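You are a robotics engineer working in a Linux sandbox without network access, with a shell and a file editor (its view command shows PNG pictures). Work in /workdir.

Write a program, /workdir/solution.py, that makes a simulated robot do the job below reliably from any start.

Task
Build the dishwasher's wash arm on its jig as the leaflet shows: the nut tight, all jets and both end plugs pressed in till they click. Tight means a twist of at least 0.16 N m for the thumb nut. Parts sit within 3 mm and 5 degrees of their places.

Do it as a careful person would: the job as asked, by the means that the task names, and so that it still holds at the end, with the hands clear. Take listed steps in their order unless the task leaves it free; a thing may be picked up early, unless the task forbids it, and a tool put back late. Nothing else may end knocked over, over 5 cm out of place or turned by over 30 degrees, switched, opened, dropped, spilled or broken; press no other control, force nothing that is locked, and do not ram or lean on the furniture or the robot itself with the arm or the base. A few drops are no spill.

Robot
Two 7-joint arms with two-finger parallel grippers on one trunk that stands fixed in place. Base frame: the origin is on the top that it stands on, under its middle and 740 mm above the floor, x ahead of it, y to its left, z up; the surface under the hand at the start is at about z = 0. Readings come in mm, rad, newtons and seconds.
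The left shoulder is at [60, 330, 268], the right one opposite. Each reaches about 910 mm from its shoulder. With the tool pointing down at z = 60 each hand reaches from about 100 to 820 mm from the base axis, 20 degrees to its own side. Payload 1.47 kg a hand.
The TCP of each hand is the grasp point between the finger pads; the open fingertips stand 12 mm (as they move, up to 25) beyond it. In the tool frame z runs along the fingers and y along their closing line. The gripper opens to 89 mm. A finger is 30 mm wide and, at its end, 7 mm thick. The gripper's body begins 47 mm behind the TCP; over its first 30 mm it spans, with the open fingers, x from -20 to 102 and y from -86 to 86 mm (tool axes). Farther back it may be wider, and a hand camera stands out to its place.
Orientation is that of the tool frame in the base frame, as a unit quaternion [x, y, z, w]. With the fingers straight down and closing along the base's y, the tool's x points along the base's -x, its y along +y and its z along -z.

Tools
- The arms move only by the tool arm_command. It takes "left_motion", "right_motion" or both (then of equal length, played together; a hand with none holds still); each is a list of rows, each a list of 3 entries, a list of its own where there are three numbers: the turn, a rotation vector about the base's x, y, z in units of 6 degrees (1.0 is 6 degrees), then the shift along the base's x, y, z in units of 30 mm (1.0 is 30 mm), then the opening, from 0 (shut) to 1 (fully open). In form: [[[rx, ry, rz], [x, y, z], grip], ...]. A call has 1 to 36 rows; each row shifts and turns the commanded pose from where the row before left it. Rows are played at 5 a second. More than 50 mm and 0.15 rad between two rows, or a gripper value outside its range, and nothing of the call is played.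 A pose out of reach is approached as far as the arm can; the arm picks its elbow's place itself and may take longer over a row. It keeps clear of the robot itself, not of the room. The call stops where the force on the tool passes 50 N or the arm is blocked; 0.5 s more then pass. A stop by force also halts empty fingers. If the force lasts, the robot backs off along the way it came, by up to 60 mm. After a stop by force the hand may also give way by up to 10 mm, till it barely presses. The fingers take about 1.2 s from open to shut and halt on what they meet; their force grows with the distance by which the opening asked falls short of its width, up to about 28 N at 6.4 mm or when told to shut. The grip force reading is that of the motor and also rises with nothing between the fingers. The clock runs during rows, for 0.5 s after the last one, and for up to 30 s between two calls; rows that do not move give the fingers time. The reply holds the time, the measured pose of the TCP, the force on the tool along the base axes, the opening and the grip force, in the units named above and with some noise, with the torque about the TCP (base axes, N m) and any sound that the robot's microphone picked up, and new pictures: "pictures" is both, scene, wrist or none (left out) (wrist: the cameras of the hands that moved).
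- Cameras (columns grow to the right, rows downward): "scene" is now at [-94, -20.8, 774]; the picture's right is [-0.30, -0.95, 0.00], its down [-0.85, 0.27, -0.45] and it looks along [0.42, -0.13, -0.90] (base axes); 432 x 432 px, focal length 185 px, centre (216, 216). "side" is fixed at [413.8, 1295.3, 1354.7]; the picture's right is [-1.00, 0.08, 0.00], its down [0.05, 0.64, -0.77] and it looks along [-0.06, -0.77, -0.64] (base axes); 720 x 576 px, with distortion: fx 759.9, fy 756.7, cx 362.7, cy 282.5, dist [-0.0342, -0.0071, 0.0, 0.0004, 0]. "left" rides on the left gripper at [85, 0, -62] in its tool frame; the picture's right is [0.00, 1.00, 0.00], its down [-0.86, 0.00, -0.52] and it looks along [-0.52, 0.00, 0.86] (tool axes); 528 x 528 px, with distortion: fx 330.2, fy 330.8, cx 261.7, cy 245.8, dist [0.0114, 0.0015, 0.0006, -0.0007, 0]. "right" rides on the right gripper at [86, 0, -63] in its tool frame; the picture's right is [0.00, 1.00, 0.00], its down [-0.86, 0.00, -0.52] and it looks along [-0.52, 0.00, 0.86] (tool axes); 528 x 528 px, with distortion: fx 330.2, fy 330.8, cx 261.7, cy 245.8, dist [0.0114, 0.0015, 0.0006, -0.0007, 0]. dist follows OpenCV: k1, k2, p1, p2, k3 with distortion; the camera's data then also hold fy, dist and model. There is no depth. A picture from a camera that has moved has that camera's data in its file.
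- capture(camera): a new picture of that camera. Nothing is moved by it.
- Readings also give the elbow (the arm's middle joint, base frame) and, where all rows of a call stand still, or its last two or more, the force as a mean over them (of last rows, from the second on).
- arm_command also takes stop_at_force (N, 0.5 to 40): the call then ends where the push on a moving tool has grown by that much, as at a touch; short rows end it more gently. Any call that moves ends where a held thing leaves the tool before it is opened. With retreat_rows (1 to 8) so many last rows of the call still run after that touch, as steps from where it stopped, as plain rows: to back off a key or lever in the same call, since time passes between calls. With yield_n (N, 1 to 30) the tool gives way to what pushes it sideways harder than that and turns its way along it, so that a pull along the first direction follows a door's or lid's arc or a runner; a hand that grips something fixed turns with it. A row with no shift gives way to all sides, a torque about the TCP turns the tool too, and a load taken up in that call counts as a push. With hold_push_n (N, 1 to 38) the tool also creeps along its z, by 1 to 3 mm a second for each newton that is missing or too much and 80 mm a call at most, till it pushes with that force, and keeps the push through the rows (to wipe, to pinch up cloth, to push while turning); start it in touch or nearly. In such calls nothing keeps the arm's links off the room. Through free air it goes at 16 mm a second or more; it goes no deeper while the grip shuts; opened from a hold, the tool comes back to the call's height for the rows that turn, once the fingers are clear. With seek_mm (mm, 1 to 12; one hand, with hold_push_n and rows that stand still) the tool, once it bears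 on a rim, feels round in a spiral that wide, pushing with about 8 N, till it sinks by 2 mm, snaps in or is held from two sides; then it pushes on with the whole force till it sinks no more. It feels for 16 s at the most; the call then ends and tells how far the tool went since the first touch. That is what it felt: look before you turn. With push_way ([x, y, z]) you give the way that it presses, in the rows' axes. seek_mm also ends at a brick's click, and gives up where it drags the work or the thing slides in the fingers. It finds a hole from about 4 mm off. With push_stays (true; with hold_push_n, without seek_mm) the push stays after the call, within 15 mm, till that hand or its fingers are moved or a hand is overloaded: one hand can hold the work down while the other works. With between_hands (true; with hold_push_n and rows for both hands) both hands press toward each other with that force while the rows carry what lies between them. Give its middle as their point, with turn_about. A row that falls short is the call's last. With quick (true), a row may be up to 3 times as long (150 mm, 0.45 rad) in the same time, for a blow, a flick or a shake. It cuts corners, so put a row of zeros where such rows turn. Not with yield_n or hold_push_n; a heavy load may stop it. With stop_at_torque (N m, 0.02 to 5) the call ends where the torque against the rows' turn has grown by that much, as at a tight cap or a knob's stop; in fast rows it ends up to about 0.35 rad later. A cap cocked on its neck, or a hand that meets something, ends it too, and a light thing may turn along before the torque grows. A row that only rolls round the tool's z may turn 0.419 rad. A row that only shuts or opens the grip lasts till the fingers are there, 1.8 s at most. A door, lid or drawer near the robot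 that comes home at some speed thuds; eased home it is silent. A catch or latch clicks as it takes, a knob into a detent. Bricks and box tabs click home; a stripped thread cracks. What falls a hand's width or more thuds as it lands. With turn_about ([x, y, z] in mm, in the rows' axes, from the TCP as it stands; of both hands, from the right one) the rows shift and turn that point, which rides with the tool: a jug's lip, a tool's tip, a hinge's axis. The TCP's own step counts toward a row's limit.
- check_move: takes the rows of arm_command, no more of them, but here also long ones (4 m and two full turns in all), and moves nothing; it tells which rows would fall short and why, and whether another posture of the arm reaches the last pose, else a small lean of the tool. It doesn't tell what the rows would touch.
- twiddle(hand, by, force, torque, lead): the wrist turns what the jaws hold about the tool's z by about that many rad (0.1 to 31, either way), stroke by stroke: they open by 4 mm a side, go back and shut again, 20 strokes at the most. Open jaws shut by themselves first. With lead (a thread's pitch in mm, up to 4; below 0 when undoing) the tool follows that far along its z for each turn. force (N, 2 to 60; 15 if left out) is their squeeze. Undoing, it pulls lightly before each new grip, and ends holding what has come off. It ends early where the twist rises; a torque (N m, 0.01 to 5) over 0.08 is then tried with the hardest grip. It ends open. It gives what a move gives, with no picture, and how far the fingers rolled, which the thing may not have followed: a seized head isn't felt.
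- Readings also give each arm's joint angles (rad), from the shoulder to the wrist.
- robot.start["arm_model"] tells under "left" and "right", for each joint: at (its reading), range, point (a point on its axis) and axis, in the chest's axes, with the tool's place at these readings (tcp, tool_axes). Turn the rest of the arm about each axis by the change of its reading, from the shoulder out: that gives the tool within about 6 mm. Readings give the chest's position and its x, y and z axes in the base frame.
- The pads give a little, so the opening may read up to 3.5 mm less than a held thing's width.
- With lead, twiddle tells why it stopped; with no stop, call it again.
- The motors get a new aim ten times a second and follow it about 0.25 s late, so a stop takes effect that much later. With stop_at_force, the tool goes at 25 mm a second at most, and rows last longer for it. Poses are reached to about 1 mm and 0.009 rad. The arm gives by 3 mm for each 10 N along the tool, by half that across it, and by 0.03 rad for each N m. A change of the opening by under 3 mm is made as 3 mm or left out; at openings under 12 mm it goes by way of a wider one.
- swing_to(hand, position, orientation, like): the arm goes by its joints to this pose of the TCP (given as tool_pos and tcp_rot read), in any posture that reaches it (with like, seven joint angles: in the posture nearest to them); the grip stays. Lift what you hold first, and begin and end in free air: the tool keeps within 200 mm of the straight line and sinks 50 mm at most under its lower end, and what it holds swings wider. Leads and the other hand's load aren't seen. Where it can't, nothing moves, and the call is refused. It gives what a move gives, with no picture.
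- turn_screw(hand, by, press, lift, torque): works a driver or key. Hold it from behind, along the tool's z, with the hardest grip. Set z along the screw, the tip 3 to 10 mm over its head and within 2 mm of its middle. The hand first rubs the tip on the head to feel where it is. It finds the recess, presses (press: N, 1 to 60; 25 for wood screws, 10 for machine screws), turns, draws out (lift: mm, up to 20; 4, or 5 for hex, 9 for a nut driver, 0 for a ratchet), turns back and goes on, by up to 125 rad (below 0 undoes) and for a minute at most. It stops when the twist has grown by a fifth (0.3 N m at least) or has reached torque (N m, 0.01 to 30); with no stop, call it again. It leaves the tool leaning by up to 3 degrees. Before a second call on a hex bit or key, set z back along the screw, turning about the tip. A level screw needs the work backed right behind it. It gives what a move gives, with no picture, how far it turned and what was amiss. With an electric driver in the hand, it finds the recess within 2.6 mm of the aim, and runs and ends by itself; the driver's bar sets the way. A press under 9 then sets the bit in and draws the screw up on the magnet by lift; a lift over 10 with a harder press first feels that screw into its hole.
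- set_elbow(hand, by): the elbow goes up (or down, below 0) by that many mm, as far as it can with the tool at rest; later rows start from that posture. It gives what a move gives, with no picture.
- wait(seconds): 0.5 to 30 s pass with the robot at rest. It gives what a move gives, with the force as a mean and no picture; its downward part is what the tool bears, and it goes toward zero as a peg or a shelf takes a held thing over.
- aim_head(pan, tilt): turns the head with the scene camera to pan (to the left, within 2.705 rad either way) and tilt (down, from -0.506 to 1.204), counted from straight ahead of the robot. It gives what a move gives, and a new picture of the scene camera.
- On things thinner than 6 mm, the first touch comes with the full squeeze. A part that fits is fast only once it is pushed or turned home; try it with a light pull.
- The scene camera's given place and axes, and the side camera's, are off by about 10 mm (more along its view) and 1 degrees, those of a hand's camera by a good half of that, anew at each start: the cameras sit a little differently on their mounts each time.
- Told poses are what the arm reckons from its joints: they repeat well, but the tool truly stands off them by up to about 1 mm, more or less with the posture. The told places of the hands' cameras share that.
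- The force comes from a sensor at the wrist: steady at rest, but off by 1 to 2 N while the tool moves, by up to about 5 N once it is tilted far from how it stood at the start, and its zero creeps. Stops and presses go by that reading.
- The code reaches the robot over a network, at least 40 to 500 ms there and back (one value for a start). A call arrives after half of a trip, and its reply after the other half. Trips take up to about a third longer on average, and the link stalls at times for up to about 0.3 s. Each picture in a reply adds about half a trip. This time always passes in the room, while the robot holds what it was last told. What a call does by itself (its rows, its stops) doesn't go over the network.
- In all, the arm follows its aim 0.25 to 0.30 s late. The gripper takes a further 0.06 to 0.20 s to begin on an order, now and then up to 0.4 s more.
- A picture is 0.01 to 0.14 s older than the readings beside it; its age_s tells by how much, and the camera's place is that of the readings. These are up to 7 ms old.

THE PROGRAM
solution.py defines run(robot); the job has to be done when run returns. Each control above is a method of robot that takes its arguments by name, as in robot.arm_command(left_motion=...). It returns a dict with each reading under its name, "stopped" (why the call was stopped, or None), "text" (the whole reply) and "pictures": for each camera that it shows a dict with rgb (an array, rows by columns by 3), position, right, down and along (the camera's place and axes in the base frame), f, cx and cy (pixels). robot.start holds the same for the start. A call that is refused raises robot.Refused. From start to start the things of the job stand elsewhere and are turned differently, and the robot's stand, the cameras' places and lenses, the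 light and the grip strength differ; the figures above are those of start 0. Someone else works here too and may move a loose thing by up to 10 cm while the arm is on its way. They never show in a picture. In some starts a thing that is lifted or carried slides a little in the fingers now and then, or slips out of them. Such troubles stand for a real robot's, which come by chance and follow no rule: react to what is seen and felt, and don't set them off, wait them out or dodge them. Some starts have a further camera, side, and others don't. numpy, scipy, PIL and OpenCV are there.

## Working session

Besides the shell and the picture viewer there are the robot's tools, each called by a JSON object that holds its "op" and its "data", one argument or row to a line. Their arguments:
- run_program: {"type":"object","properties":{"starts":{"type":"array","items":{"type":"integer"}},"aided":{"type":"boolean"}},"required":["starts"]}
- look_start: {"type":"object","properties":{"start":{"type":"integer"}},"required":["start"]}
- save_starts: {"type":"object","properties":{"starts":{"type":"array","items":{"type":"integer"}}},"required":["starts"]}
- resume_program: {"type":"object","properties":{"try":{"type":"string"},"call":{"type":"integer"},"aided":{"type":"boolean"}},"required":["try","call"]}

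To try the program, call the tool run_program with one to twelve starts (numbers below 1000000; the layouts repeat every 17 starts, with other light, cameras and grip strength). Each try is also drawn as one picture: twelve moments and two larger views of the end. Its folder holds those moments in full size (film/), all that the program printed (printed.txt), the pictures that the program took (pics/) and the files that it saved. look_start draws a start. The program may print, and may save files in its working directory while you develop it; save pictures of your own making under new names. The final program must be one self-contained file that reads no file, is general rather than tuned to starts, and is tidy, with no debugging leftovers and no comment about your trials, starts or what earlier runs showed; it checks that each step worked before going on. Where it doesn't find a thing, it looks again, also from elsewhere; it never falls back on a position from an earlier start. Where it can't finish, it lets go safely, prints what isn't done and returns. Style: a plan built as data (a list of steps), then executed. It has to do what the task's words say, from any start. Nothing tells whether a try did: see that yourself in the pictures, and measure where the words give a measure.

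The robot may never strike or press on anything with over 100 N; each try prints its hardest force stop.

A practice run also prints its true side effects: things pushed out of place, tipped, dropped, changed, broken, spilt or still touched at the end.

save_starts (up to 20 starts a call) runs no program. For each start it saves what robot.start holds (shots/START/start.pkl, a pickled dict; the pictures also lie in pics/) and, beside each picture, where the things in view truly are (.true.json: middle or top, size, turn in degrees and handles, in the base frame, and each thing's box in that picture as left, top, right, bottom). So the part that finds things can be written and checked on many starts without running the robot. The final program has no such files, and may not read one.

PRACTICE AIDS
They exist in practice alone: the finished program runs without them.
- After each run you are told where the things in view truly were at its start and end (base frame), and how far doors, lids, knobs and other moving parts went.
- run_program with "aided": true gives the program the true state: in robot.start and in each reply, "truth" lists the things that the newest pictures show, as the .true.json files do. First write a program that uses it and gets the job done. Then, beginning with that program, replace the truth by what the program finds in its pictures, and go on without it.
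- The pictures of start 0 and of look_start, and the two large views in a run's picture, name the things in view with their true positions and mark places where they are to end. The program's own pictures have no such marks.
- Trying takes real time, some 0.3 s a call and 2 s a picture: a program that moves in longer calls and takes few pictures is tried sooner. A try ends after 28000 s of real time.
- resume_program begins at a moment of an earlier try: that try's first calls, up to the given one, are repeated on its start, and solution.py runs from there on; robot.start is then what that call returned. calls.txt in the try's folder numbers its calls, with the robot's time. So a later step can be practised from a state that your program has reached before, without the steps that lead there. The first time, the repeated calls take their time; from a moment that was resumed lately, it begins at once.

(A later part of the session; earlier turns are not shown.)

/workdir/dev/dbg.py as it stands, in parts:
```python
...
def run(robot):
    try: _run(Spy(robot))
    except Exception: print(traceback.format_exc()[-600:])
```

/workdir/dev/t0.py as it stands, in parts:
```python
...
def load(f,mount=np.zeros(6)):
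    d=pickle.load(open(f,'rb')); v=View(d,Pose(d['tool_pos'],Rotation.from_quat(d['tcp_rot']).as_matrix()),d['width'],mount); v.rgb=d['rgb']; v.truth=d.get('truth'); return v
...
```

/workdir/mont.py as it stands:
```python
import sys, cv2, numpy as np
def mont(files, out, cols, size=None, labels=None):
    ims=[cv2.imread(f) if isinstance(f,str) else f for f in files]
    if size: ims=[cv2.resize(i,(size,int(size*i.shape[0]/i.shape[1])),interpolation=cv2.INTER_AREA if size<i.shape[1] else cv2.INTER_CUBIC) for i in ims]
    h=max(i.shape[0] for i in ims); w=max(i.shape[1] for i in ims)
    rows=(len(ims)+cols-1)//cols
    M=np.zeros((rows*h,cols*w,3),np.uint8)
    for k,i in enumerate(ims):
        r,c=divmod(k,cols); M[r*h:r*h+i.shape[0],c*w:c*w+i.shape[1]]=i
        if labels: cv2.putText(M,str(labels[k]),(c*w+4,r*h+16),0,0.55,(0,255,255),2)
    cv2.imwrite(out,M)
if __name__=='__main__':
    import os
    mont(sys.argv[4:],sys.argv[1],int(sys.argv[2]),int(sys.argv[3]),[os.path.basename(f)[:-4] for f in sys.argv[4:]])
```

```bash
                    return self.bench.note(part, pose)
        raise Trouble(f"a {part.kind.name} is nowhere to be seen")

    def check_place(self, hand, part):
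        """Corrects a part's pose from a picture. Returns how it has moved from the pose expected."""
        expected = part.pose
        pose = self.sight(hand, part, [hand.look()], expected, 40)
        if pose is None:
            part.state = "lost"
            raise Trouble(f"the {part.kind.name} is not where it was")
        self.bench.note(part, pose)
        if not part.lying and part.kind is not WASH_ARM:
            part.pose = Pose(pose.p, turn_onto(expected.axis, pose.axis) @ expected.R)
        return part.pose * expected.inverse()

    # Handling parts

    def grip(self, hand, part, grasps):
        """Closes the fingers on a part. Returns False if none of the grasps can be reached."""
        for grasp in itertools.islice(rank_grasps(hand, part, grasps, self.bench.solids(part)), 10):
            hand.opening = grasp.opening
            poses = self.route(hand, grasp.hover)
            if poses and hand.can_follow(poses + [grasp.tool]):
                break
        else:
            return False
        self.must_travel(hand, grasp.hover)
        tool = self.check_place(hand, part) * grasp.tool
        distance, swing = tool.error_to(grasp.tool)
        if distance > 5 or swing > 7:
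            raise Trouble(f"the {part.kind.name} has moved")
        hand.go(tool.shifted(-28 * tool.axis), within=0.8)
        blocked = hand.feel(tool.p - hand.pose.p, 6) and hand.pose.error_to(tool)[0] > 3
        if not blocked:
            hand.jaws(0)
        if blocked or not grasp.widths[0] - 3 < hand.width < grasp.widths[1] + 3:
            part.failed_grasps.append(tool.R)
            hand.jaws(grasp.opening)
            hand.go(grasp.hover)
            raise Trouble(f"the fingers missed the {part.kind.name}")
        hand.part, hand.hold = part, Pose(hand.pose.p, tool.R).inverse() * part.pose
        hand.hold.p[1] -= hand.hold(part.kind.middle)[1]
        return True

    def lift(self, hand):
        bottom = hand.part.pose(hand.part.points())[:, 2].min()
        on_jig = hand.part.middle[2] > COLLAR_TOP
        self.draw_back(hand, SPINDLE_TOP + 12 if on_jig else max(CARRY_HEIGHT, bottom + 30))

    def release(self, hand):
        """Opens the fingers and draws back. Returns the part that was held."""
        part = hand.part_with("loose")
        hand.jaws(hand.width + 12)
        self.draw_back(hand, max(part.middle[2] + 45, 70))
        return part

    def set_down(self, hand, spot, R):
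        """Puts the held part on the work top, with the tool turned to R. Returns whether it could."""
        middle, lowest = R @ hand.hold(hand.part.kind.middle), (hand.body() @ R.T)[:, 2].min()
        goal = Pose([*(spot - middle)[:2], -lowest], R)
        if awkwardness(hand, goal) > 40 or not self.travel(hand, goal.shifted(25 * UP)):
            return False
        hand.feel(-29 * UP, 3, 3)
        part = self.release(hand)
        part.pose = part.pose.shifted(-part.pose(part.points())[:, 2].min() * UP)
        return True

    def put_aside(self, hand, user):
        """Puts the held part where the hand `user` can go on with it."""
        part, held = hand.part, hand.pose * hand.hold
        solids = self.bench.solids(part) + self.bench.assembly()
        spots = self.bench.free_spots(part)
        if part.kind is WASH_ARM:
            spots = [self.bench.jig([x, 0, 0]) for x in (-110, -90, -140)]
        for spot in spots:
            swings = (0,)
            if part.lying:
                outward = bearing(spot - user.shoulder)
                swings = [outward + twist - bearing(held.axis) for twist in ((180,) if part.upset else (90, 270, 0))]
            for swing in sorted(swings, key=lambda angle: abs(wrap(angle))):
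                trial = Part(part.kind, Pose(spot, turn(swing * UP) @ held.R))
                trial.pose.p += spot - trial.middle
                trial.pose.p[2] -= trial.pose(part.points())[:, 2].min()
                if next(rank_grasps(user, trial, useful_grasps(trial), solids), None):
                    if self.set_down(hand, spot, turn(swing * UP) @ hand.pose.R):
                        return
        raise Trouble(f"there is no place to put the {part.kind.name}")

    def move_aside(self, hand, part, user):
        """Takes a part to a better place. Returns False if it cannot be reached."""
        if part.kind is WASH_ARM or not self.grip(hand, part, fetching_grasps(part)):
            return False
        self.lift(hand)
        self.put_aside(hand, user)
        return True

    def turn_over(self, hand):
        """Gives the held part a quarter turn and puts it down."""
        self.draw_back(hand, 70)
        R = attitude(angles(hand.pose.R)[0], TURN_TO)
        spots = [hand.part.middle] * (floor_under(hand.part) < PLATE_TOP) + self.bench.free_spots(hand.part)
        if not any(self.set_down(hand, spot, R) for spot in spots[:25]):
            raise Trouble(f"there is no room to turn the {hand.part.kind.name} over")

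    def take(self, hand, kind):
        """Picks up a part of one kind, ready for fitting; it rights or frees one first if need be."""
        for _ in range(8):
            parts = sorted(self.bench.having("loose", kind), key=lambda part: (
                not part.upset, np.linalg.norm(part.pose.p - self.bench.jig.p)))
            for part in parts:
                if self.grip(hand, part, useful_grasps(part)):
                    if not part.upset:
                        return self.lift(hand)
                    self.turn_over(hand)
                    break
                if (part.upset or part is parts[-1]) and self.move_aside(hand, part, hand):
                    break
            else:
                self.free_up(hand, parts[0])
        raise Trouble(f"no {kind.name} could be picked up")

    def free_up(self, hand, part):
        """Moves a neighbour out of a part's way, or has the other hand bring the part."""
        for neighbour in self.bench.having("loose"):
            if 0 < np.linalg.norm(neighbour.middle - part.middle) < 45 and self.move_aside(hand, neighbour, hand):
                return
        helper = self.other(hand)
        self.park(hand)
        brought = helper.mount.any() and self.move_aside(helper, part, hand)
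        self.park(helper)
        if not brought:
            raise Trouble(f"the {part.kind.name} is out of reach")

    def tool_for(self, hand, seat, swings):
        """The best tool pose that puts the held part on a seat, turned by one of the swings."""
        body, solids = gripper_points(hand.width + 12), self.bench.solids(hand.part)

        def cost(tool):
            return (awkwardness(hand, tool) - 5 * clearance(tool(body), solids, 8)
                    + abs(wrap(angles(tool.R)[0] - 90)) / 15)

        return min((seat * Pose(R=turn(swing * UP)) * hand.hold.inverse() for swing in swings), key=cost)

    def onto_spindle(self, hand, seat, rest):
        """Lowers the held part over the spindle until it is `rest` above its seat."""
        tool = self.tool_for(hand, seat, range(0, 360, 180 if hand.part.kind is WASH_ARM else 15))
        above = tool.shifted((SPINDLE_TOP + 9 - seat.p[2]) * UP)
        self.must_travel(hand, above.shifted(4 * UP))
        hand.go(above, within=0.6)
        for radius in (3, 4, 6, None):
            hand.feel((tool.p[2] + rest - 5 - hand.pose.p[2]) * UP, 4, 3)
            gap = hand.pose.p[2] - tool.p[2] - rest
            if gap < 1.5 or (gap < 5 and radius != 3):
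                return
            if radius:
                hand.seek(-UP, 8, radius)
        hand.go(above)
        raise Trouble(f"the {hand.part.kind.name} did not go onto the spindle")

    def push(self, hand, tool, way):
        """Pushes firmly toward a tool pose, then eases off. Returns how far short of it the hand is."""
        hand.shift(way * ((tool.p - hand.pose.p) @ way + 12), 2, stop_at_force=PRESS_FORCE)
        force = -hand.reading("contact_force") @ way
        if force > 4:
            hand.shift(-way * force * (0.3 if way[2] < -0.5 else 0.15))
        return (tool.p - hand.pose.p) @ way

    def insert(self, hand, seat):
        """Sets the held part's stem into its hole and presses it in. Returns whether it clicked."""
        kind, way = hand.part.kind, -seat.axis
        if kind is PLUG:
            R = attitude(bearing(way) + (0 if hand.hold.axis[0] > 0 else 180))
            tool = Pose(seat.p - R @ hand.hold.p, R)
        else:
            tool = self.tool_for(hand, seat, range(0, 360, 15))
        before = tool.shifted(-(kind.stem + 6) * way)
        clear = before.shifted(-(22 if kind is PLUG else 7) * way)
        self.must_travel(hand, clear)
        hand.go(before, within=0.6)
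        hand.clicked = False
        hand.feel(tool.p - 2 * way - hand.pose.p, 5, 2)
        for radius in (4, 7):
            if (tool.p - hand.pose.p) @ way > kind.stem - 2:
                hand.seek(way, 10, radius)
        if (tool.p - hand.pose.p) @ way < kind.stem - 2:
            if self.push(hand, tool, way) < 6 or hand.clicked:
                self.release(hand).pose = seat
                return hand.clicked
        hand.go(clear)
        raise Trouble(f"the {kind.name} did not go into its hole")

    def press_with_fingertips(self, hand, part, seat):
        """Presses a part that is in its hole. Returns whether it is home."""
        way, sideways = -seat.axis, part.kind is PLUG
        R = attitude(bearing(way) if sideways else 90)
        contact = [-15, 0, fingertip(0) - 8] if sideways else [0, 0, fingertip(0)]
        tool = Pose(seat(part.kind.height * UP) - R @ contact, R)
        hand.jaws(0)
        self.must_travel(hand, tool.shifted(-25 * way))
        hand.clicked = False
        touched = hand.feel(tool.p + 4 * way - hand.pose.p, 5, 3)
        home = touched and (self.push(hand, tool, way) < 1.5 or hand.clicked)
        hand.go(tool.shifted(-25 * way))
        return home

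    def locate_all(self, hand, kind):
        for part in self.bench.having("lost", kind):
            self.search(hand, part)

    def recover(self, hand):
        """Brings a hand back to empty and clear after some trouble."""
        if hand.part:
            self.lift(hand)
            self.put_aside(hand, hand)
        hand.jaws(max(hand.width, 40))
        self.draw_back(hand, 110)

    # The steps of the plan

    def unfold(self, _):
        """Draws the hands in level from the sides of the room, then raises them."""
        for hand in self.hands.values():
            x, y, z = hand.pose.p
            hand.go(Pose([max(x, 330), np.clip(y, -500, 500), z], hand.pose.R))
            hand.go(hand.pose.at_height(max(z, 340)))

    def survey(self, hand):
        """Finds the wash arm, the leaflet, the jig and the small parts that lie about."""
        bench, views, pose, leaflet = self.bench, [], None, None
        for poses in (OVERVIEW, MORE_OVERVIEW):
            if not (pose and leaflet):
                views += self.views(hand, poses)
                pose, _ = max((find_wash_arm(view, 0.0) for view in views), key=lambda found: len(found[1]),
                              default=(None, {}))
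                leaflet = find_leaflet(views)
        if not (pose and leaflet):
            raise Trouble("the wash arm or its leaflet is not to be seen")
        bench.note(bench.arm, pose)
        bench.leaflet = leaflet_solids(leaflet)
        views = self.calibrate(hand, views)
        bench.leaflet = leaflet_solids(find_leaflet(views) or leaflet)
        jig = find_jig(views, bench.arm.pose.p)
        if jig is None:
            raise Trouble("the jig is not to be seen")
        bench.jig = jig.at_height(0)
        bench.jig_solids = jig_solids(bench.jig)
        for kind in (RING, NUT, PLUG):
            found = find_parts(bench.scans(views, kind), bench.levels)
            for part, (match, pose) in zip(bench.having("lost", kind), found):
                if match > GOOD_MATCH + 0.1:
                    bench.note(part, pose)
        bench.note_clutter(views)

    def clear_way(self, hand):
        """Moves the parts that could not be picked up once the wash arm is on the jig."""
        for kind in (RING, NUT, PLUG):
            self.locate_all(hand, kind)
        for part in self.bench.having("loose"):
            user = self.other(hand) if part.kind is PLUG else hand
            solids = self.bench.solids(part) + self.bench.assembly()
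            if part.kind in (RING, NUT, PLUG) and not part.upset:
                if not next(rank_grasps(user, part, fitting_grasps(part), solids), None):
                    self.move_aside(hand, part, user)

    def stack(self, hand, kind, level):
        """Puts a ring or the wash arm onto the spindle."""
        seat = self.bench.jig.shifted(level * UP)
        self.locate_all(hand, kind)
        part = next((p for p in self.bench.having("loose", kind) if p.is_at(seat, 2.5, 2)), None)
        if part is None:
            self.take(hand, kind)
            self.onto_spindle(hand, seat, 0)
            part = self.release(hand)
            part.pose = Pose(seat.p, part.pose.R if kind is WASH_ARM else seat.R)
            self.draw_back(hand, level + 75)
            self.check_place(hand, part)
            if not part.is_at(seat, 2.5, 2):
                raise Trouble(f"the {kind.name} does not sit in its place")
        part.state = "fitted"

    def screw_on(self, hand, kind, level):
        """Starts the nut on the thread and turns it until it is tight."""
        seat = self.bench.jig.shifted(level * UP)
        self.locate_all(hand, kind)
        nut, = self.bench.having("loose", kind)
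        if not nut.is_at(seat, 4, 10):
            self.take(hand, kind)
            self.onto_spindle(hand, seat, 8.5)
        elif not self.grip(hand, nut, fitting_grasps(nut)):
            raise Trouble("the nut on the spindle cannot be reached")
        hand.part_with("loose")
        tight = any(hand.order("twiddle", hand=hand.side, by=31, force=20, torque=NUT_TWIST,
                               lead=NUT_PITCH)["stopped"] for _ in range(4))
        tight = tight and "torque asked" in hand.readings["stopped"]
        hand.opening, nut.pose = hand.width, seat
        self.draw_back(hand, level + 75)
        self.check_place(hand, nut)
        if not (tight and nut.is_at(seat, 2.5, 2)):
            raise Trouble("the nut is not tight")
        nut.state = "fitted"

    def measure_wash_arm(self, hand):
        self.calibrate(hand, [])

    def find_jets(self, hand):
        """Finds the jets and the tray that they stand in, beyond an end of the jig."""
        bench, jets = self.bench, []
        for offset in ((0, -290), (0, -400), (-150, -250), (150, -330), (0, 290)):
            views = self.two_views(hand, bench.jig([*offset, TRAY_TOP]), 250)
            for kind in (BLUE_JET, ORANGE_JET) if views else ():
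                found = find_parts(bench.scans(views, kind), lambda _: [TRAY_TOP])
                for part, (match, pose) in zip(bench.having("lost", kind), found):
                    if match > GOOD_MATCH:
                        bench.note(part, pose)
                        jets.append(bench.jig.inverse()(pose.p))
            if jets:
                low, high = np.min(jets, 0) - TRAY_RIM, np.max(jets, 0) + TRAY_RIM
                bench.tray = [Solid(bench.jig, (*low[:2], 0), (*high[:2], TRAY_TOP))]
                return
        raise Trouble("the jets are not to be seen")

    def press_in(self, hand, kind, y):
        """Presses a jet into a hole on top of the wash arm, or a plug into one of its ends."""
        arm = self.bench.arm.pose
        seat = hole_pose(arm, y)
        if kind is PLUG:
            seat = arm * Pose([0, y, WASH_ARM.height / 2], turn_onto(UP, [0, np.sign(y), 0]))
        self.locate_all(hand, kind)
        part = next((p for p in self.bench.having("loose", kind) if p.is_at(seat, 4, 6)), None)
        clicked = False
        if part is None:
            self.take(hand, kind)
            part = hand.part
            clicked = self.insert(hand, seat)
        if not clicked and not self.press_with_fingertips(hand, part, seat):
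            part.state = "lost"
            raise Trouble(f"the {kind.name} did not click in")
        part.pose, part.state = seat, "fitted"

    # Carrying out the plan

    def perform(self, step):
        """Carries out a step, trying again after trouble. Returns whether it is done."""
        hand = self.hands[step.side]
        for attempt in range(step.tries):
            try:
                if attempt:
                    self.recover(hand)
                if step.action is not Job.unfold:
                    self.park(self.other(hand))
                step.action(self, hand, *step.details)
                return True
            except Trouble as trouble:
                print(f"{step.name}: {trouble}")
        return False

    def finish(self):
        """Puts down whatever is held and takes the hands clear."""
        for hand in self.hands.values():
            with suppress(Trouble):
                if hand.part:
                    self.recover(hand)
            with suppress(Trouble):
                self.park(hand)


@dataclass
class Step:
    name: str
    side: str
    action: object
    details: tuple = ()
    tries: int = 8


PLAN = [
    Step("raise the hands", "left", Job.unfold, tries=2),
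    Step("look over the work top", "left", Job.survey, tries=3),
    Step("clear the way for the wash arm", "left", Job.clear_way),
    Step("lower ring", "left", Job.stack, (RING, COLLAR_TOP)),
    Step("wash arm", "left", Job.stack, (WASH_ARM, ARM_SEAT)),
    Step("upper ring", "left", Job.stack, (RING, ARM_TOP)),
    Step("thumb nut", "left", Job.screw_on, (NUT, NUT_SEAT)),
    Step("measure the wash arm's holes", "right", Job.measure_wash_arm, tries=3),
    Step("find the jets", "right", Job.find_jets, tries=2),
    *(Step(f"blue jet at {y} mm", "right", Job.press_in, (BLUE_JET, y)) for y in (112, 77, 42, -42, -77, -112)),
    *(Step(f"orange jet at {y} mm", "right", Job.press_in, (ORANGE_JET, y)) for y in (152, -152)),
    *(Step(f"end plug at {y:.0f} mm", "right", Job.press_in, (PLUG, y)) for y in (ARM_END, -ARM_END)),
]


def run(robot):
    job = Job(robot, [step.details[0] for step in PLAN if step.details])
    left_over = list(itertools.dropwhile(job.perform, PLAN))
    job.finish()
    print("Not done: " + ", ".join(step.name for step in left_over) if left_over else "The wash arm is built.")
E
cat > dbg.py <<'E'


# ---- development wrapper
import pickle, traceback, time, re
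np.set_printoptions(precision=1,suppress=True,linewidth=200)
_log=None
def LOG(*a):
    global _log
    _log=_log or open('log.txt','w')
    _print(*a,file=_log,flush=True)
def EV(*a): LOG('!!',*a)
import builtins; _print=builtins.print
def print(*a): EV(*a); _print(*a)
class Spy:
    def __init__(s,robot): s._r=robot; s.start=robot.start; s.Refused=robot.Refused; s._n=0; s.truth=None
    def __getattr__(s,name):
        def f(**k):
            try: r=getattr(s._r,name)(**k)
            except s.Refused as e: EV('refused',name,e); raise
            s._n+=1
            side='left' if 'left_motion' in k or k.get('hand')=='left' else 'right'
            opts=' '.join(f'{a}={b}' for a,b in k.items() if 'motion' not in a and a not in('position','orientation','like','hand','push_way'))
            extra=[re.sub(r'; the commanded pose.*','',l) for l in r['text'].split('\n') if not l.startswith(('time_s','left_','right_','chest','head')) and 'joints allow' not in l]
            if name=='capture': s.truth=r.get('truth'); s.pic=r['pictures'][k['camera']]
            if 'time_s' in r and name!='capture':
                g=lambda n:np.array(r[side+'_'+n])
                LOG(f"#{s._n} {r['time_s']:.1f} {side[0]} {name[:5]} n{len(k.get(side+'_motion',[]))} {opts} p{g('tool_pos')} a{angles(Rotation.from_quat(g('tcp_rot')).as_matrix())} F{g('contact_force')} w{g('gripper_width')} j{g('joint angles')}",*extra)
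            elif name=='check_move':
                if 'short' in r['text']: LOG(f'#{s._n} check',r['text'][:200])
            else: LOG(f'#{s._n}',name,opts)
            return r
        return f
def _wrap(cls,name,after=None,before=None):
    old=getattr(cls,name)
    def new(self,*a,**k):
        if before: before(self,*a,**k)
        r=old(self,*a,**k)
        if after: after(self,r,*a,**k)
        return r
    setattr(cls,name,new)
def _saved(hand,view):
    spy=hand.robot; rec=dict(spy.pic); rec.update(tool_pos=hand.reading('tool_pos'),tcp_rot=hand.reading('tcp_rot'),truth=spy.truth,width=hand.width,side=hand.side,mount=hand.mount)
    rec['rgb']=cv2.imencode('.png',rec['rgb'])[1]; pickle.dump(rec,open(f'v{spy._n:03d}.pkl','wb'))
_wrap(Hand,'look',_saved)
def _err(spy,kind,pose):
    c=pose(kind.middle); T=[t for t in spy.truth or [] if t['name']==kind.name]
    if not T: return ''
    t=min(T,key=lambda t:np.linalg.norm(c-t['centre'])); return f"err{c-t['centre']} tilt{t.get('tilt')} yaw{t.get('yaw')}"
def _sighted(job,pose,hand,part,views,near,reach):
    LOG('sight',part.kind.name,None if pose is None else f'{pose.p} ax{pose.axis} d{pose.p-near.p} '+_err(hand.robot,part.kind,pose))
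_wrap(Job,'sight',_sighted)
_fp=find_parts
def find_parts(*a,**k):
    r=_fp(*a,**k); LOG('found',a[0][0].kind.name,len(a[0]),*[f'{m:.2f}{p.p}' for m,p in r]); return r
_adj=adjust
def adjust(s,*a):
    r=_adj(s,*a); LOG('adjust',[len(x[1]) for x in s],r[0].p,round(bearing(r[0].R[:,0]),2),np.array2string(r[1],precision=2),round(r[2],2)); return r
_wrap(Job,'perform',before=lambda job,step:LOG('==',step.name,'cpu',round(time.process_time())))
def _bench(job,r,hand):
    b=job.bench; LOG('jig',b.jig.p,round(bearing(b.jig.R[:,0]),2),'clutter',[(s.local.inverse().p[:2],round(s.radius)) for s in b.clutter])
_wrap(Job,'note_clutter' if 0 else 'survey',_bench)
for _s in PLAN:
    if _s.action.__name__=='survey': _s.action=Job.survey
_run=run
def run(robot):
    try: _run(Spy(robot))
    except Exception: print(traceback.format_exc()[-600:])
E
cd .. && cat > mk.sh <<'E'
#!/bin/sh
# ./mk.sh [extra dev files]  -> solution.py ; ./mk.sh final -> without the development wrapper
cd /workdir
if [ "$1" = final ]; then cat dev/p1.py dev/p2.py dev/p3.py dev/p4.py > solution.py
else cat dev/p1.py dev/p2.py dev/p3.py dev/p4.py dev/dbg.py "$@" > solution.py; fi
python3 -c "import runpy; runpy.run_path('solution.py')" && wc -l solution.py
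E
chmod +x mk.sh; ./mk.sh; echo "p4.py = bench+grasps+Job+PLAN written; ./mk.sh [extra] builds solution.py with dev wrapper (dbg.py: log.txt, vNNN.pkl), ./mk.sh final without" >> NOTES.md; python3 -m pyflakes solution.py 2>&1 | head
```

```text
1669 solution.py
python3.13: No module named pyflakes
```

{"op": "run_program", "data": {
  "starts": [15,19],
  "aided": true
}}

```text
start 15: the program ran to its end; ended at 298 s after 218 calls; force stops 0; side effects: none; picture: runs/014_start15/film.png
truly, at the start (base frame, mm): wash arm middle [293.0, -286.0, 12.0], turned -91.0 degrees; bearing ring middle [278.0, 25.0, 5.0], turned 158.0 degrees; bearing ring middle [183.0, -164.0, 5.0], turned 33.0 degrees; blue jet middle [299.0, -518.0, 19.0], turned -90.0 degrees; blue jet middle [343.0, -562.0, 19.0], turned -90.0 degrees; blue jet middle [387.0, -518.0, 19.0], turned -90.0 degrees; blue jet middle [387.0, -562.0, 19.0], turned -90.0 degrees; blue jet middle [431.0, -518.0, 19.0], turned -90.0 degrees; blue jet middle [299.0, -562.0, 19.0], turned -90.0 degrees; orange jet middle [343.0, -518.0, 19.0], turned -90.0 degrees; orange jet middle [431.0, -562.0, 19.0], turned -90.0 degrees; end plug middle [381.0, -75.0, 10.0], turned -94.0 degrees; end plug middle [481.0, 66.0, 10.0], turned -64.0 degrees; thumb nut middle [284.0, 118.0, 9.0], turned -151.0 degrees; wash arm leaflet middle [604.0, -187.0, 133.0], turned -91.0 degrees
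truly, at the end (base frame, mm): wash arm middle [380.0, -251.0, 51.0], turned -90.0 degrees; bearing ring middle [380.0, -251.0, 68.0], turned 153.0 degrees; bearing ring middle [380.0, -250.0, 35.0], turned 32.0 degrees; blue jet middle [299.0, -518.0, 19.0], turned -90.0 degrees; blue jet middle [343.0, -562.0, 19.0], turned -90.0 degrees; blue jet middle [387.0, -518.0, 19.0], turned -90.0 degrees; blue jet middle [387.0, -562.0, 19.0], turned -90.0 degrees; blue jet middle [431.0, -518.0, 19.0], turned -90.0 degrees; blue jet middle [299.0, -562.0, 19.0], turned -90.0 degrees; orange jet middle [343.0, -518.0, 19.0], turned -90.0 degrees; orange jet middle [431.0, -562.0, 19.0], turned -90.0 degrees; end plug middle [379.0, 8.0, 10.0], turned -132.0 degrees; end plug middle [481.0, 66.0, 10.0], turned -64.0 degrees; thumb nut middle [284.0, 118.0, 9.0], turned -151.0 degrees; spill ring middle [395.0, 409.0, 9.0], turned -90.0 degrees; pan support middle [395.0, 250.0, 31.0], turned -70.0 degrees
upper ring: the bearing ring does not sit in its place
upper ring: the bearing ring has moved
upper ring: the fingers missed the bearing ring
upper ring: the fingers missed the bearing ring
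upper ring: the fingers missed the bearing ring
upper ring: the fingers missed the bearing ring
upper ring: the fingers missed the bearing ring
upper ring: the fingers missed the bearing ring
Not done: upper ring, thumb nut, measure the wash arm's holes, find the jets, blue jet at 112 mm, blue jet at 77 mm, blue jet at 42 mm, blue jet at -42 mm, blue jet at -77 mm, blue jet at -112 mm, orange jet at 152 mm, orange jet at -152 mm, end plug at 190 mm, end plug at -190 mm

start 19: the program ran to its end; ended at 2774 s after 1656 calls; force stops 0; side effects: none; picture: runs/014_start19/film.png
truly, at the start (base frame, mm): wash arm middle [206.0, -242.0, 12.0], turned 85.0 degrees; bearing ring middle [394.0, 52.0, 5.0], turned 98.0 degrees; bearing ring middle [214.0, 38.0, 5.0], turned -173.0 degrees; blue jet middle [299.0, -518.0, 19.0], turned -90.0 degrees; blue jet middle [343.0, -562.0, 19.0], turned -90.0 degrees; blue jet middle [387.0, -518.0, 19.0], turned -90.0 degrees; blue jet middle [387.0, -562.0, 19.0], turned -90.0 degrees; blue jet middle [431.0, -518.0, 19.0], turned -90.0 degrees; blue jet middle [299.0, -562.0, 19.0], turned -90.0 degrees; orange jet middle [343.0, -518.0, 19.0], turned -90.0 degrees; orange jet middle [431.0, -562.0, 19.0], turned -90.0 degrees; end plug middle [535.0, -31.0, 10.0], turned -146.0 degrees; end plug middle [445.0, 15.0, 10.0], turned -99.0 degrees; thumb nut middle [292.0, -71.0, 9.0], turned -148.0 degrees; wash arm leaflet middle [586.0, -311.0, 133.0], turned -92.0 degrees; pan support middle [395.0, 250.0, 31.0], turned -70.0 degrees
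truly, at the end (base frame, mm): wash arm middle [380.0, -251.0, 51.0], turned 90.0 degrees; bearing ring middle [380.0, -250.0, 35.0], turned 97.0 degrees; bearing ring middle [380.0, -251.0, 68.0], turned -173.0 degrees; blue jet middle [299.0, -518.0, 19.0], turned -90.0 degrees; blue jet middle [343.0, -562.0, 19.0], turned -90.0 degrees; blue jet middle [387.0, -518.0, 19.0], turned -90.0 degrees; blue jet middle [387.0, -562.0, 19.0], turned -90.0 degrees; blue jet middle [431.0, -518.0, 19.0], turned -90.0 degrees; blue jet middle [299.0, -562.0, 19.0], turned -90.0 degrees; orange jet middle [343.0, -518.0, 19.0], turned -90.0 degrees; orange jet middle [431.0, -562.0, 19.0], turned -90.0 degrees; end plug middle [535.0, -31.0, 10.0], turned -146.0 degrees; end plug middle [445.0, 15.0, 10.0], turned -99.0 degrees; thumb nut middle [380.0, -250.0, 82.0], turned 174.0 degrees; wash arm leaflet middle [586.0, -311.0, 133.0], turned -92.0 degrees; spill ring middle [395.0, 409.0, 9.0], turned -90.0 degrees
upper ring: the bearing ring is not where it was
upper ring: a bearing ring is nowhere to be seen
upper ring: the bearing ring is not where it was
upper ring: a bearing ring is nowhere to be seen
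upper ring: the bearing ring is not where it was
thumb nut: the thumb nut is not where it was
thumb nut: a thumb nut is nowhere to be seen
thumb nut: a thumb nut is nowhere to be seen
thumb nut: a thumb nut is nowhere to be seen
thumb nut: a thumb nut is nowhere to be seen
thumb nut: a thumb nut is nowhere to be seen
thumb nut: a thumb nut is nowhere to be seen
thumb nut: a thumb nut is nowhere to be seen
Not done: thumb nut, measure the wash arm's holes, find the jets, blue jet at 112 mm, blue jet at 77 mm, blue jet at 42 mm, blue jet at -42 mm, blue jet at -77 mm, blue jet at -112 mm, orange jet at 152 mm, orange jet at -152 mm, end plug at 190 mm, end plug at -190 mm
```

```bash
cd /workdir && cat > lg.sh <<'E'
#!/bin/sh
# lg.sh run  -> non-call lines
grep -v '^#' runs/$1/log.txt | sed 's/array//g' | cut -c1-${2:-170}
E
chmod +x lg.sh; ./lg.sh 014_start15 | head -48; echo; ./lg.sh 014_start19 | head -40
```

```text
== raise the hands cpu 0
== look over the work top cpu 0
adjust [3, 9, 6, 9, 7, 9, 7, 9, 7] [ 293.5 -284.9   -1.3] -1.24 [-2.05 -4.2  -5.62 -0.22  0.13  0.23] 0.3
found bearing ring 13 0.92[ 183.7 -162.9    0. ] 0.89[278.2  25.8   0. ]
found thumb nut 13 0.91[284.3 119.    0. ]
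found end plug 13 0.82[385.2 -74.5  10.4] 0.79[484.7  69.2  10.4]
jig [ 380.2 -249.     0. ] -0.01 clutter [(([ 320.2, -519. ]), 37), (([ 395.2, -514. ]), 56), (([393.6, 247.6]), 74), (([395.2, 391. ]), 61)]
== clear the way for the wash arm cpu 6
found end plug 1 0.87[385.5 -72.4  10.4]
sight end plug [385.5 -72.4  10.4] ax[-1.   0.1  0. ] d[0.3 2.1 0. ] err[0.1 3.1 0.4] tilt90 yaw-94.0
== lower ring cpu 8
found bearing ring 1 0.97[ 182.9 -163.4    0. ]
sight bearing ring [ 182.9 -163.4    0. ] ax[0. 0. 1.] d[-0.8 -0.6  0. ] err[-0.1  0.6 -0.5] tilt0 yaw33.0
found bearing ring 1 0.99[ 380.  -249.8   30. ]
sight bearing ring [ 380.  -249.8   30. ] ax[0. 0. 1.] d[-0.2 -0.8  0. ] err[ 0.   0.2 -0.5] tilt0 yaw32.0
== wash arm cpu 9
adjust [7] [ 293.2 -285.9   -0. ] -1.28 [-2.05 -4.2  -5.62 -0.22  0.13  0.23] 0.51
sight wash arm [ 293.2 -285.9    0. ] ax[0. 0. 1.] d[-0.4 -1.1  0. ] err[0.2 0.1 0. ] tilt0 yaw-91.0
adjust [7] [ 380.3 -250.4   39. ] 0.27 [-2.05 -4.2  -5.62 -0.22  0.13  0.23] 0.43
sight wash arm [ 380.3 -250.4   39. ] ax[0. 0. 1.] d[ 0.1 -1.4  0. ] err[ 0.3 -0.4  0. ] tilt0 yaw-90.0
== upper ring cpu 10
found bearing ring 1 0.96[277.7  25.2   0. ]
sight bearing ring [277.7  25.2   0. ] ax[0. 0. 1.] d[-0.5 -0.6  0. ] err[-0.3  0.2 -0.5] tilt0 yaw158.0
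found bearing ring 1 0.63[ 379.9 -258.1   78.4]
sight bearing ring [ 379.9 -258.1   78.4] ax[0. 1. 0.] d[-0.3 -9.  15.4] err[-0.1 -3.6 10.4] tilt0 yaw160.0
!! upper ring: the bearing ring does not sit in its place
found bearing ring 1 0.69[ 379.9 -249.9   78.4]
sight bearing ring [ 379.9 -249.9   78.4] ax[0. 1. 0.] d[-0.   8.2  0. ] err[-0.1  4.6 10.4] tilt0 yaw160.0
!! upper ring: the bearing ring has moved
found bearing ring 1 0.69[ 379.9 -249.9   78.4]
sight bearing ring [ 379.9 -249.9   78.4] ax[0. 1. 0.] d[0. 0. 0.] err[-0.1  4.6 10.4] tilt0 yaw160.0
!! upper ring: the fingers missed the bearing ring
found bearing ring 1 0.75[ 379.9 -249.9   78.4]
sight bearing ring [ 379.9 -249.9   78.4] ax[0. 1. 0.] d[0. 0. 0.] err[-0.1  5.6 10.4] tilt0 yaw156.0
!! upper ring: the fingers missed the bearing ring
found bearing ring 1 0.76[ 379.9 -249.9   78.4]
sight bearing ring [ 379.9 -249.9   78.4] ax[0. 1. 0.] d[0. 0. 0.] err[-0.1  5.6 10.4] tilt0 yaw153.0
!! upper ring: the fingers missed the bearing ring
found bearing ring 1 0.73[ 379.9 -249.9   78.4]
sight bearing ring [ 379.9 -249.9   78.4] ax[0. 1. 0.] d[0. 0. 0.] err[-0.1  5.6 10.4] tilt0 yaw153.0
!! upper ring: the fingers missed the bearing ring
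found bearing ring 1 0.75[ 379.9 -249.9   78.4]
sight bearing ring [ 379.9 -249.9   78.4] ax[0. 1. 0.] d[0. 0. 0.] err[-0.1  5.6 10.4] tilt0 yaw155.0
!! upper ring: the fingers missed the bearing ring
found bearing ring 1 0.74[ 379.9 -249.9   78.4]
sight bearing ring [ 379.9 -249.9   78.4] ax[0. 1. 0.] d[0. 0. 0.] err[-0.1  5.6 10.4] tilt0 yaw155.0
!! upper ring: the fingers missed the bearing ring
!! Not done: upper ring, thumb nut, measure the wash arm's holes, find the jets, blue jet at 112 mm, blue jet at 77 mm, blue jet at 42 mm, blue jet at -42 mm, blue jet at

== raise the hands cpu 0
== look over the work top cpu 0
adjust [5, 9, 9, 8, 9, 7, 8] [ 206.  -242.     0.1] -4.89 [-4.1   2.94 -4.23  0.16 -0.12 -0.15] 0.13
found bearing ring 9 0.94[394.   51.2   0. ] 0.93[214.   37.3   0. ]
found thumb nut 9 0.88[292.  -70.3   0. ]
found end plug 9 0.81[448.9  14.2  10.4] 0.79[536.2 -35.   10.4]
jig [ 379.7 -250.5    0. ] -0.05 clutter [(([ 357.8, -515.5]), 91), (([404.7, 254.5]), 84), (([-70.3, 264.5]), 72), (([394.7, 389.5]), 61), (([-100.3,  411.5]), 35)]
== clear the way for the wash arm cpu 4
== lower ring cpu 5
found bearing ring 1 0.98[394.3  51.4   0. ]
sight bearing ring [394.3  51.4   0. ] ax[0. 0. 1.] d[0.3 0.2 0. ] err[ 0.3 -0.6 -0.5] tilt0 yaw98.0
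found bearing ring 1 0.96[ 379.7 -250.4   30. ]
sight bearing ring [ 379.7 -250.4   30. ] ax[0. 0. 1.] d[0.  0.1 0. ] err[-0.3 -0.4 -0.5] tilt0 yaw97.0
== wash arm cpu 6
adjust [7] [ 206.2 -242.2   -0. ] -4.89 [-4.1   2.94 -4.23  0.16 -0.12 -0.15] 0.09
sight wash arm [ 206.2 -242.2    0. ] ax[0. 0. 1.] d[ 0.2 -0.2  0. ] err[ 0.2 -0.2  0. ] tilt0 yaw85.0
adjust [7] [ 379.6 -251.1   39. ] 0.1 [-4.1   2.94 -4.23  0.16 -0.12 -0.15] 0.12
sight wash arm [ 379.6 -251.1   39. ] ax[0. 0. 1.] d[-0.1 -0.6  0. ] err[-0.4 -0.1  0. ] tilt0 yaw90.0
== upper ring cpu 7
found bearing ring 1 0.98[214.1  37.7   0. ]
sight bearing ring [214.1  37.7   0. ] ax[0. 0. 1.] d[0.1 0.4 0. ] err[ 0.1 -0.3 -0.5] tilt0 yaw-173.0
found bearing ring 1
sight bearing ring None
!! upper ring: the bearing ring is not where it was
found bearing ring 1
sight bearing ring None
found bearing ring 1
sight bearing ring None
found bearing ring 1 0.74[ 378.3 -259.    78.4]
sight bearing ring [ 378.3 -259.    78.4] ax[0.3 1.  0. ] d[-1.3 -8.5 15.4] err[-0.5 -3.7 10.4] tilt0 yaw-173.0
found bearing ring 2 0.55[ 379.7 -250.5   63. ]
sight bearing ring None
found bearing ring 1 0.97[ 380.2 -251.6   63. ]
sight bearing ring [ 380.2 -251.6   63. ] ax[0. 0. 1.] d[ 0.6 -1.1  0. ] err[ 0.2 -0.6 -0.5] tilt0 yaw-173.0
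found bearing ring 2 0.47[ 377.5 -249.3   78.4]
sight bearing ring None
found bearing ring 1
sight bearing ring None
found bearing ring 1 0.59[ 379.7 -250.5   63. ]
sight bearing ring None
```

```bash
cd /workdir && cat > pv.py <<'E'
import sys,pickle,cv2,numpy as np,glob
from mont import mont
cols=int(sys.argv[1]); size=int(sys.argv[2]); run=None; ims=[]; lab=[]
for a in sys.argv[3:]:
    if not a.isdigit(): run=a; continue
    d=pickle.load(open(f'runs/{run}/v{int(a):03d}.pkl','rb'))
    ims.append(cv2.rotate(cv2.imdecode(d['rgb'],1)[:,:,::-1].copy(),cv2.ROTATE_180)); lab.append(f'{run[-7:]} {a}')
mont(ims,'v/a.png',cols,size,lab)
E
cat > /tmp/x.py <<'E'
E
grep -E 'capture|^==' runs/014_start15/log.txt | head -28 | awk '{printf "%s ", ($1=="==")?$2:$1}'; python3 pv.py 3 528 014_start15 $(grep capture runs/014_start15/log.txt | sed -n '4p;14p;16p;18p;20p' | cut -d' ' -f1 | tr -d '#') 014_start19 $(grep -B1 'found thumb nut 1' runs/014_start19/log.txt | grep capture | sed -n 2p | cut -d' ' -f1 | tr -d '#')
```

```text
raise look #9 #12 #15 #18 #21 #24 #27 #30 #33 #36 #39 #43 #47 clear #53 lower #69 #82 wash #88 #103 upper #109 #121 #129 #137 
```

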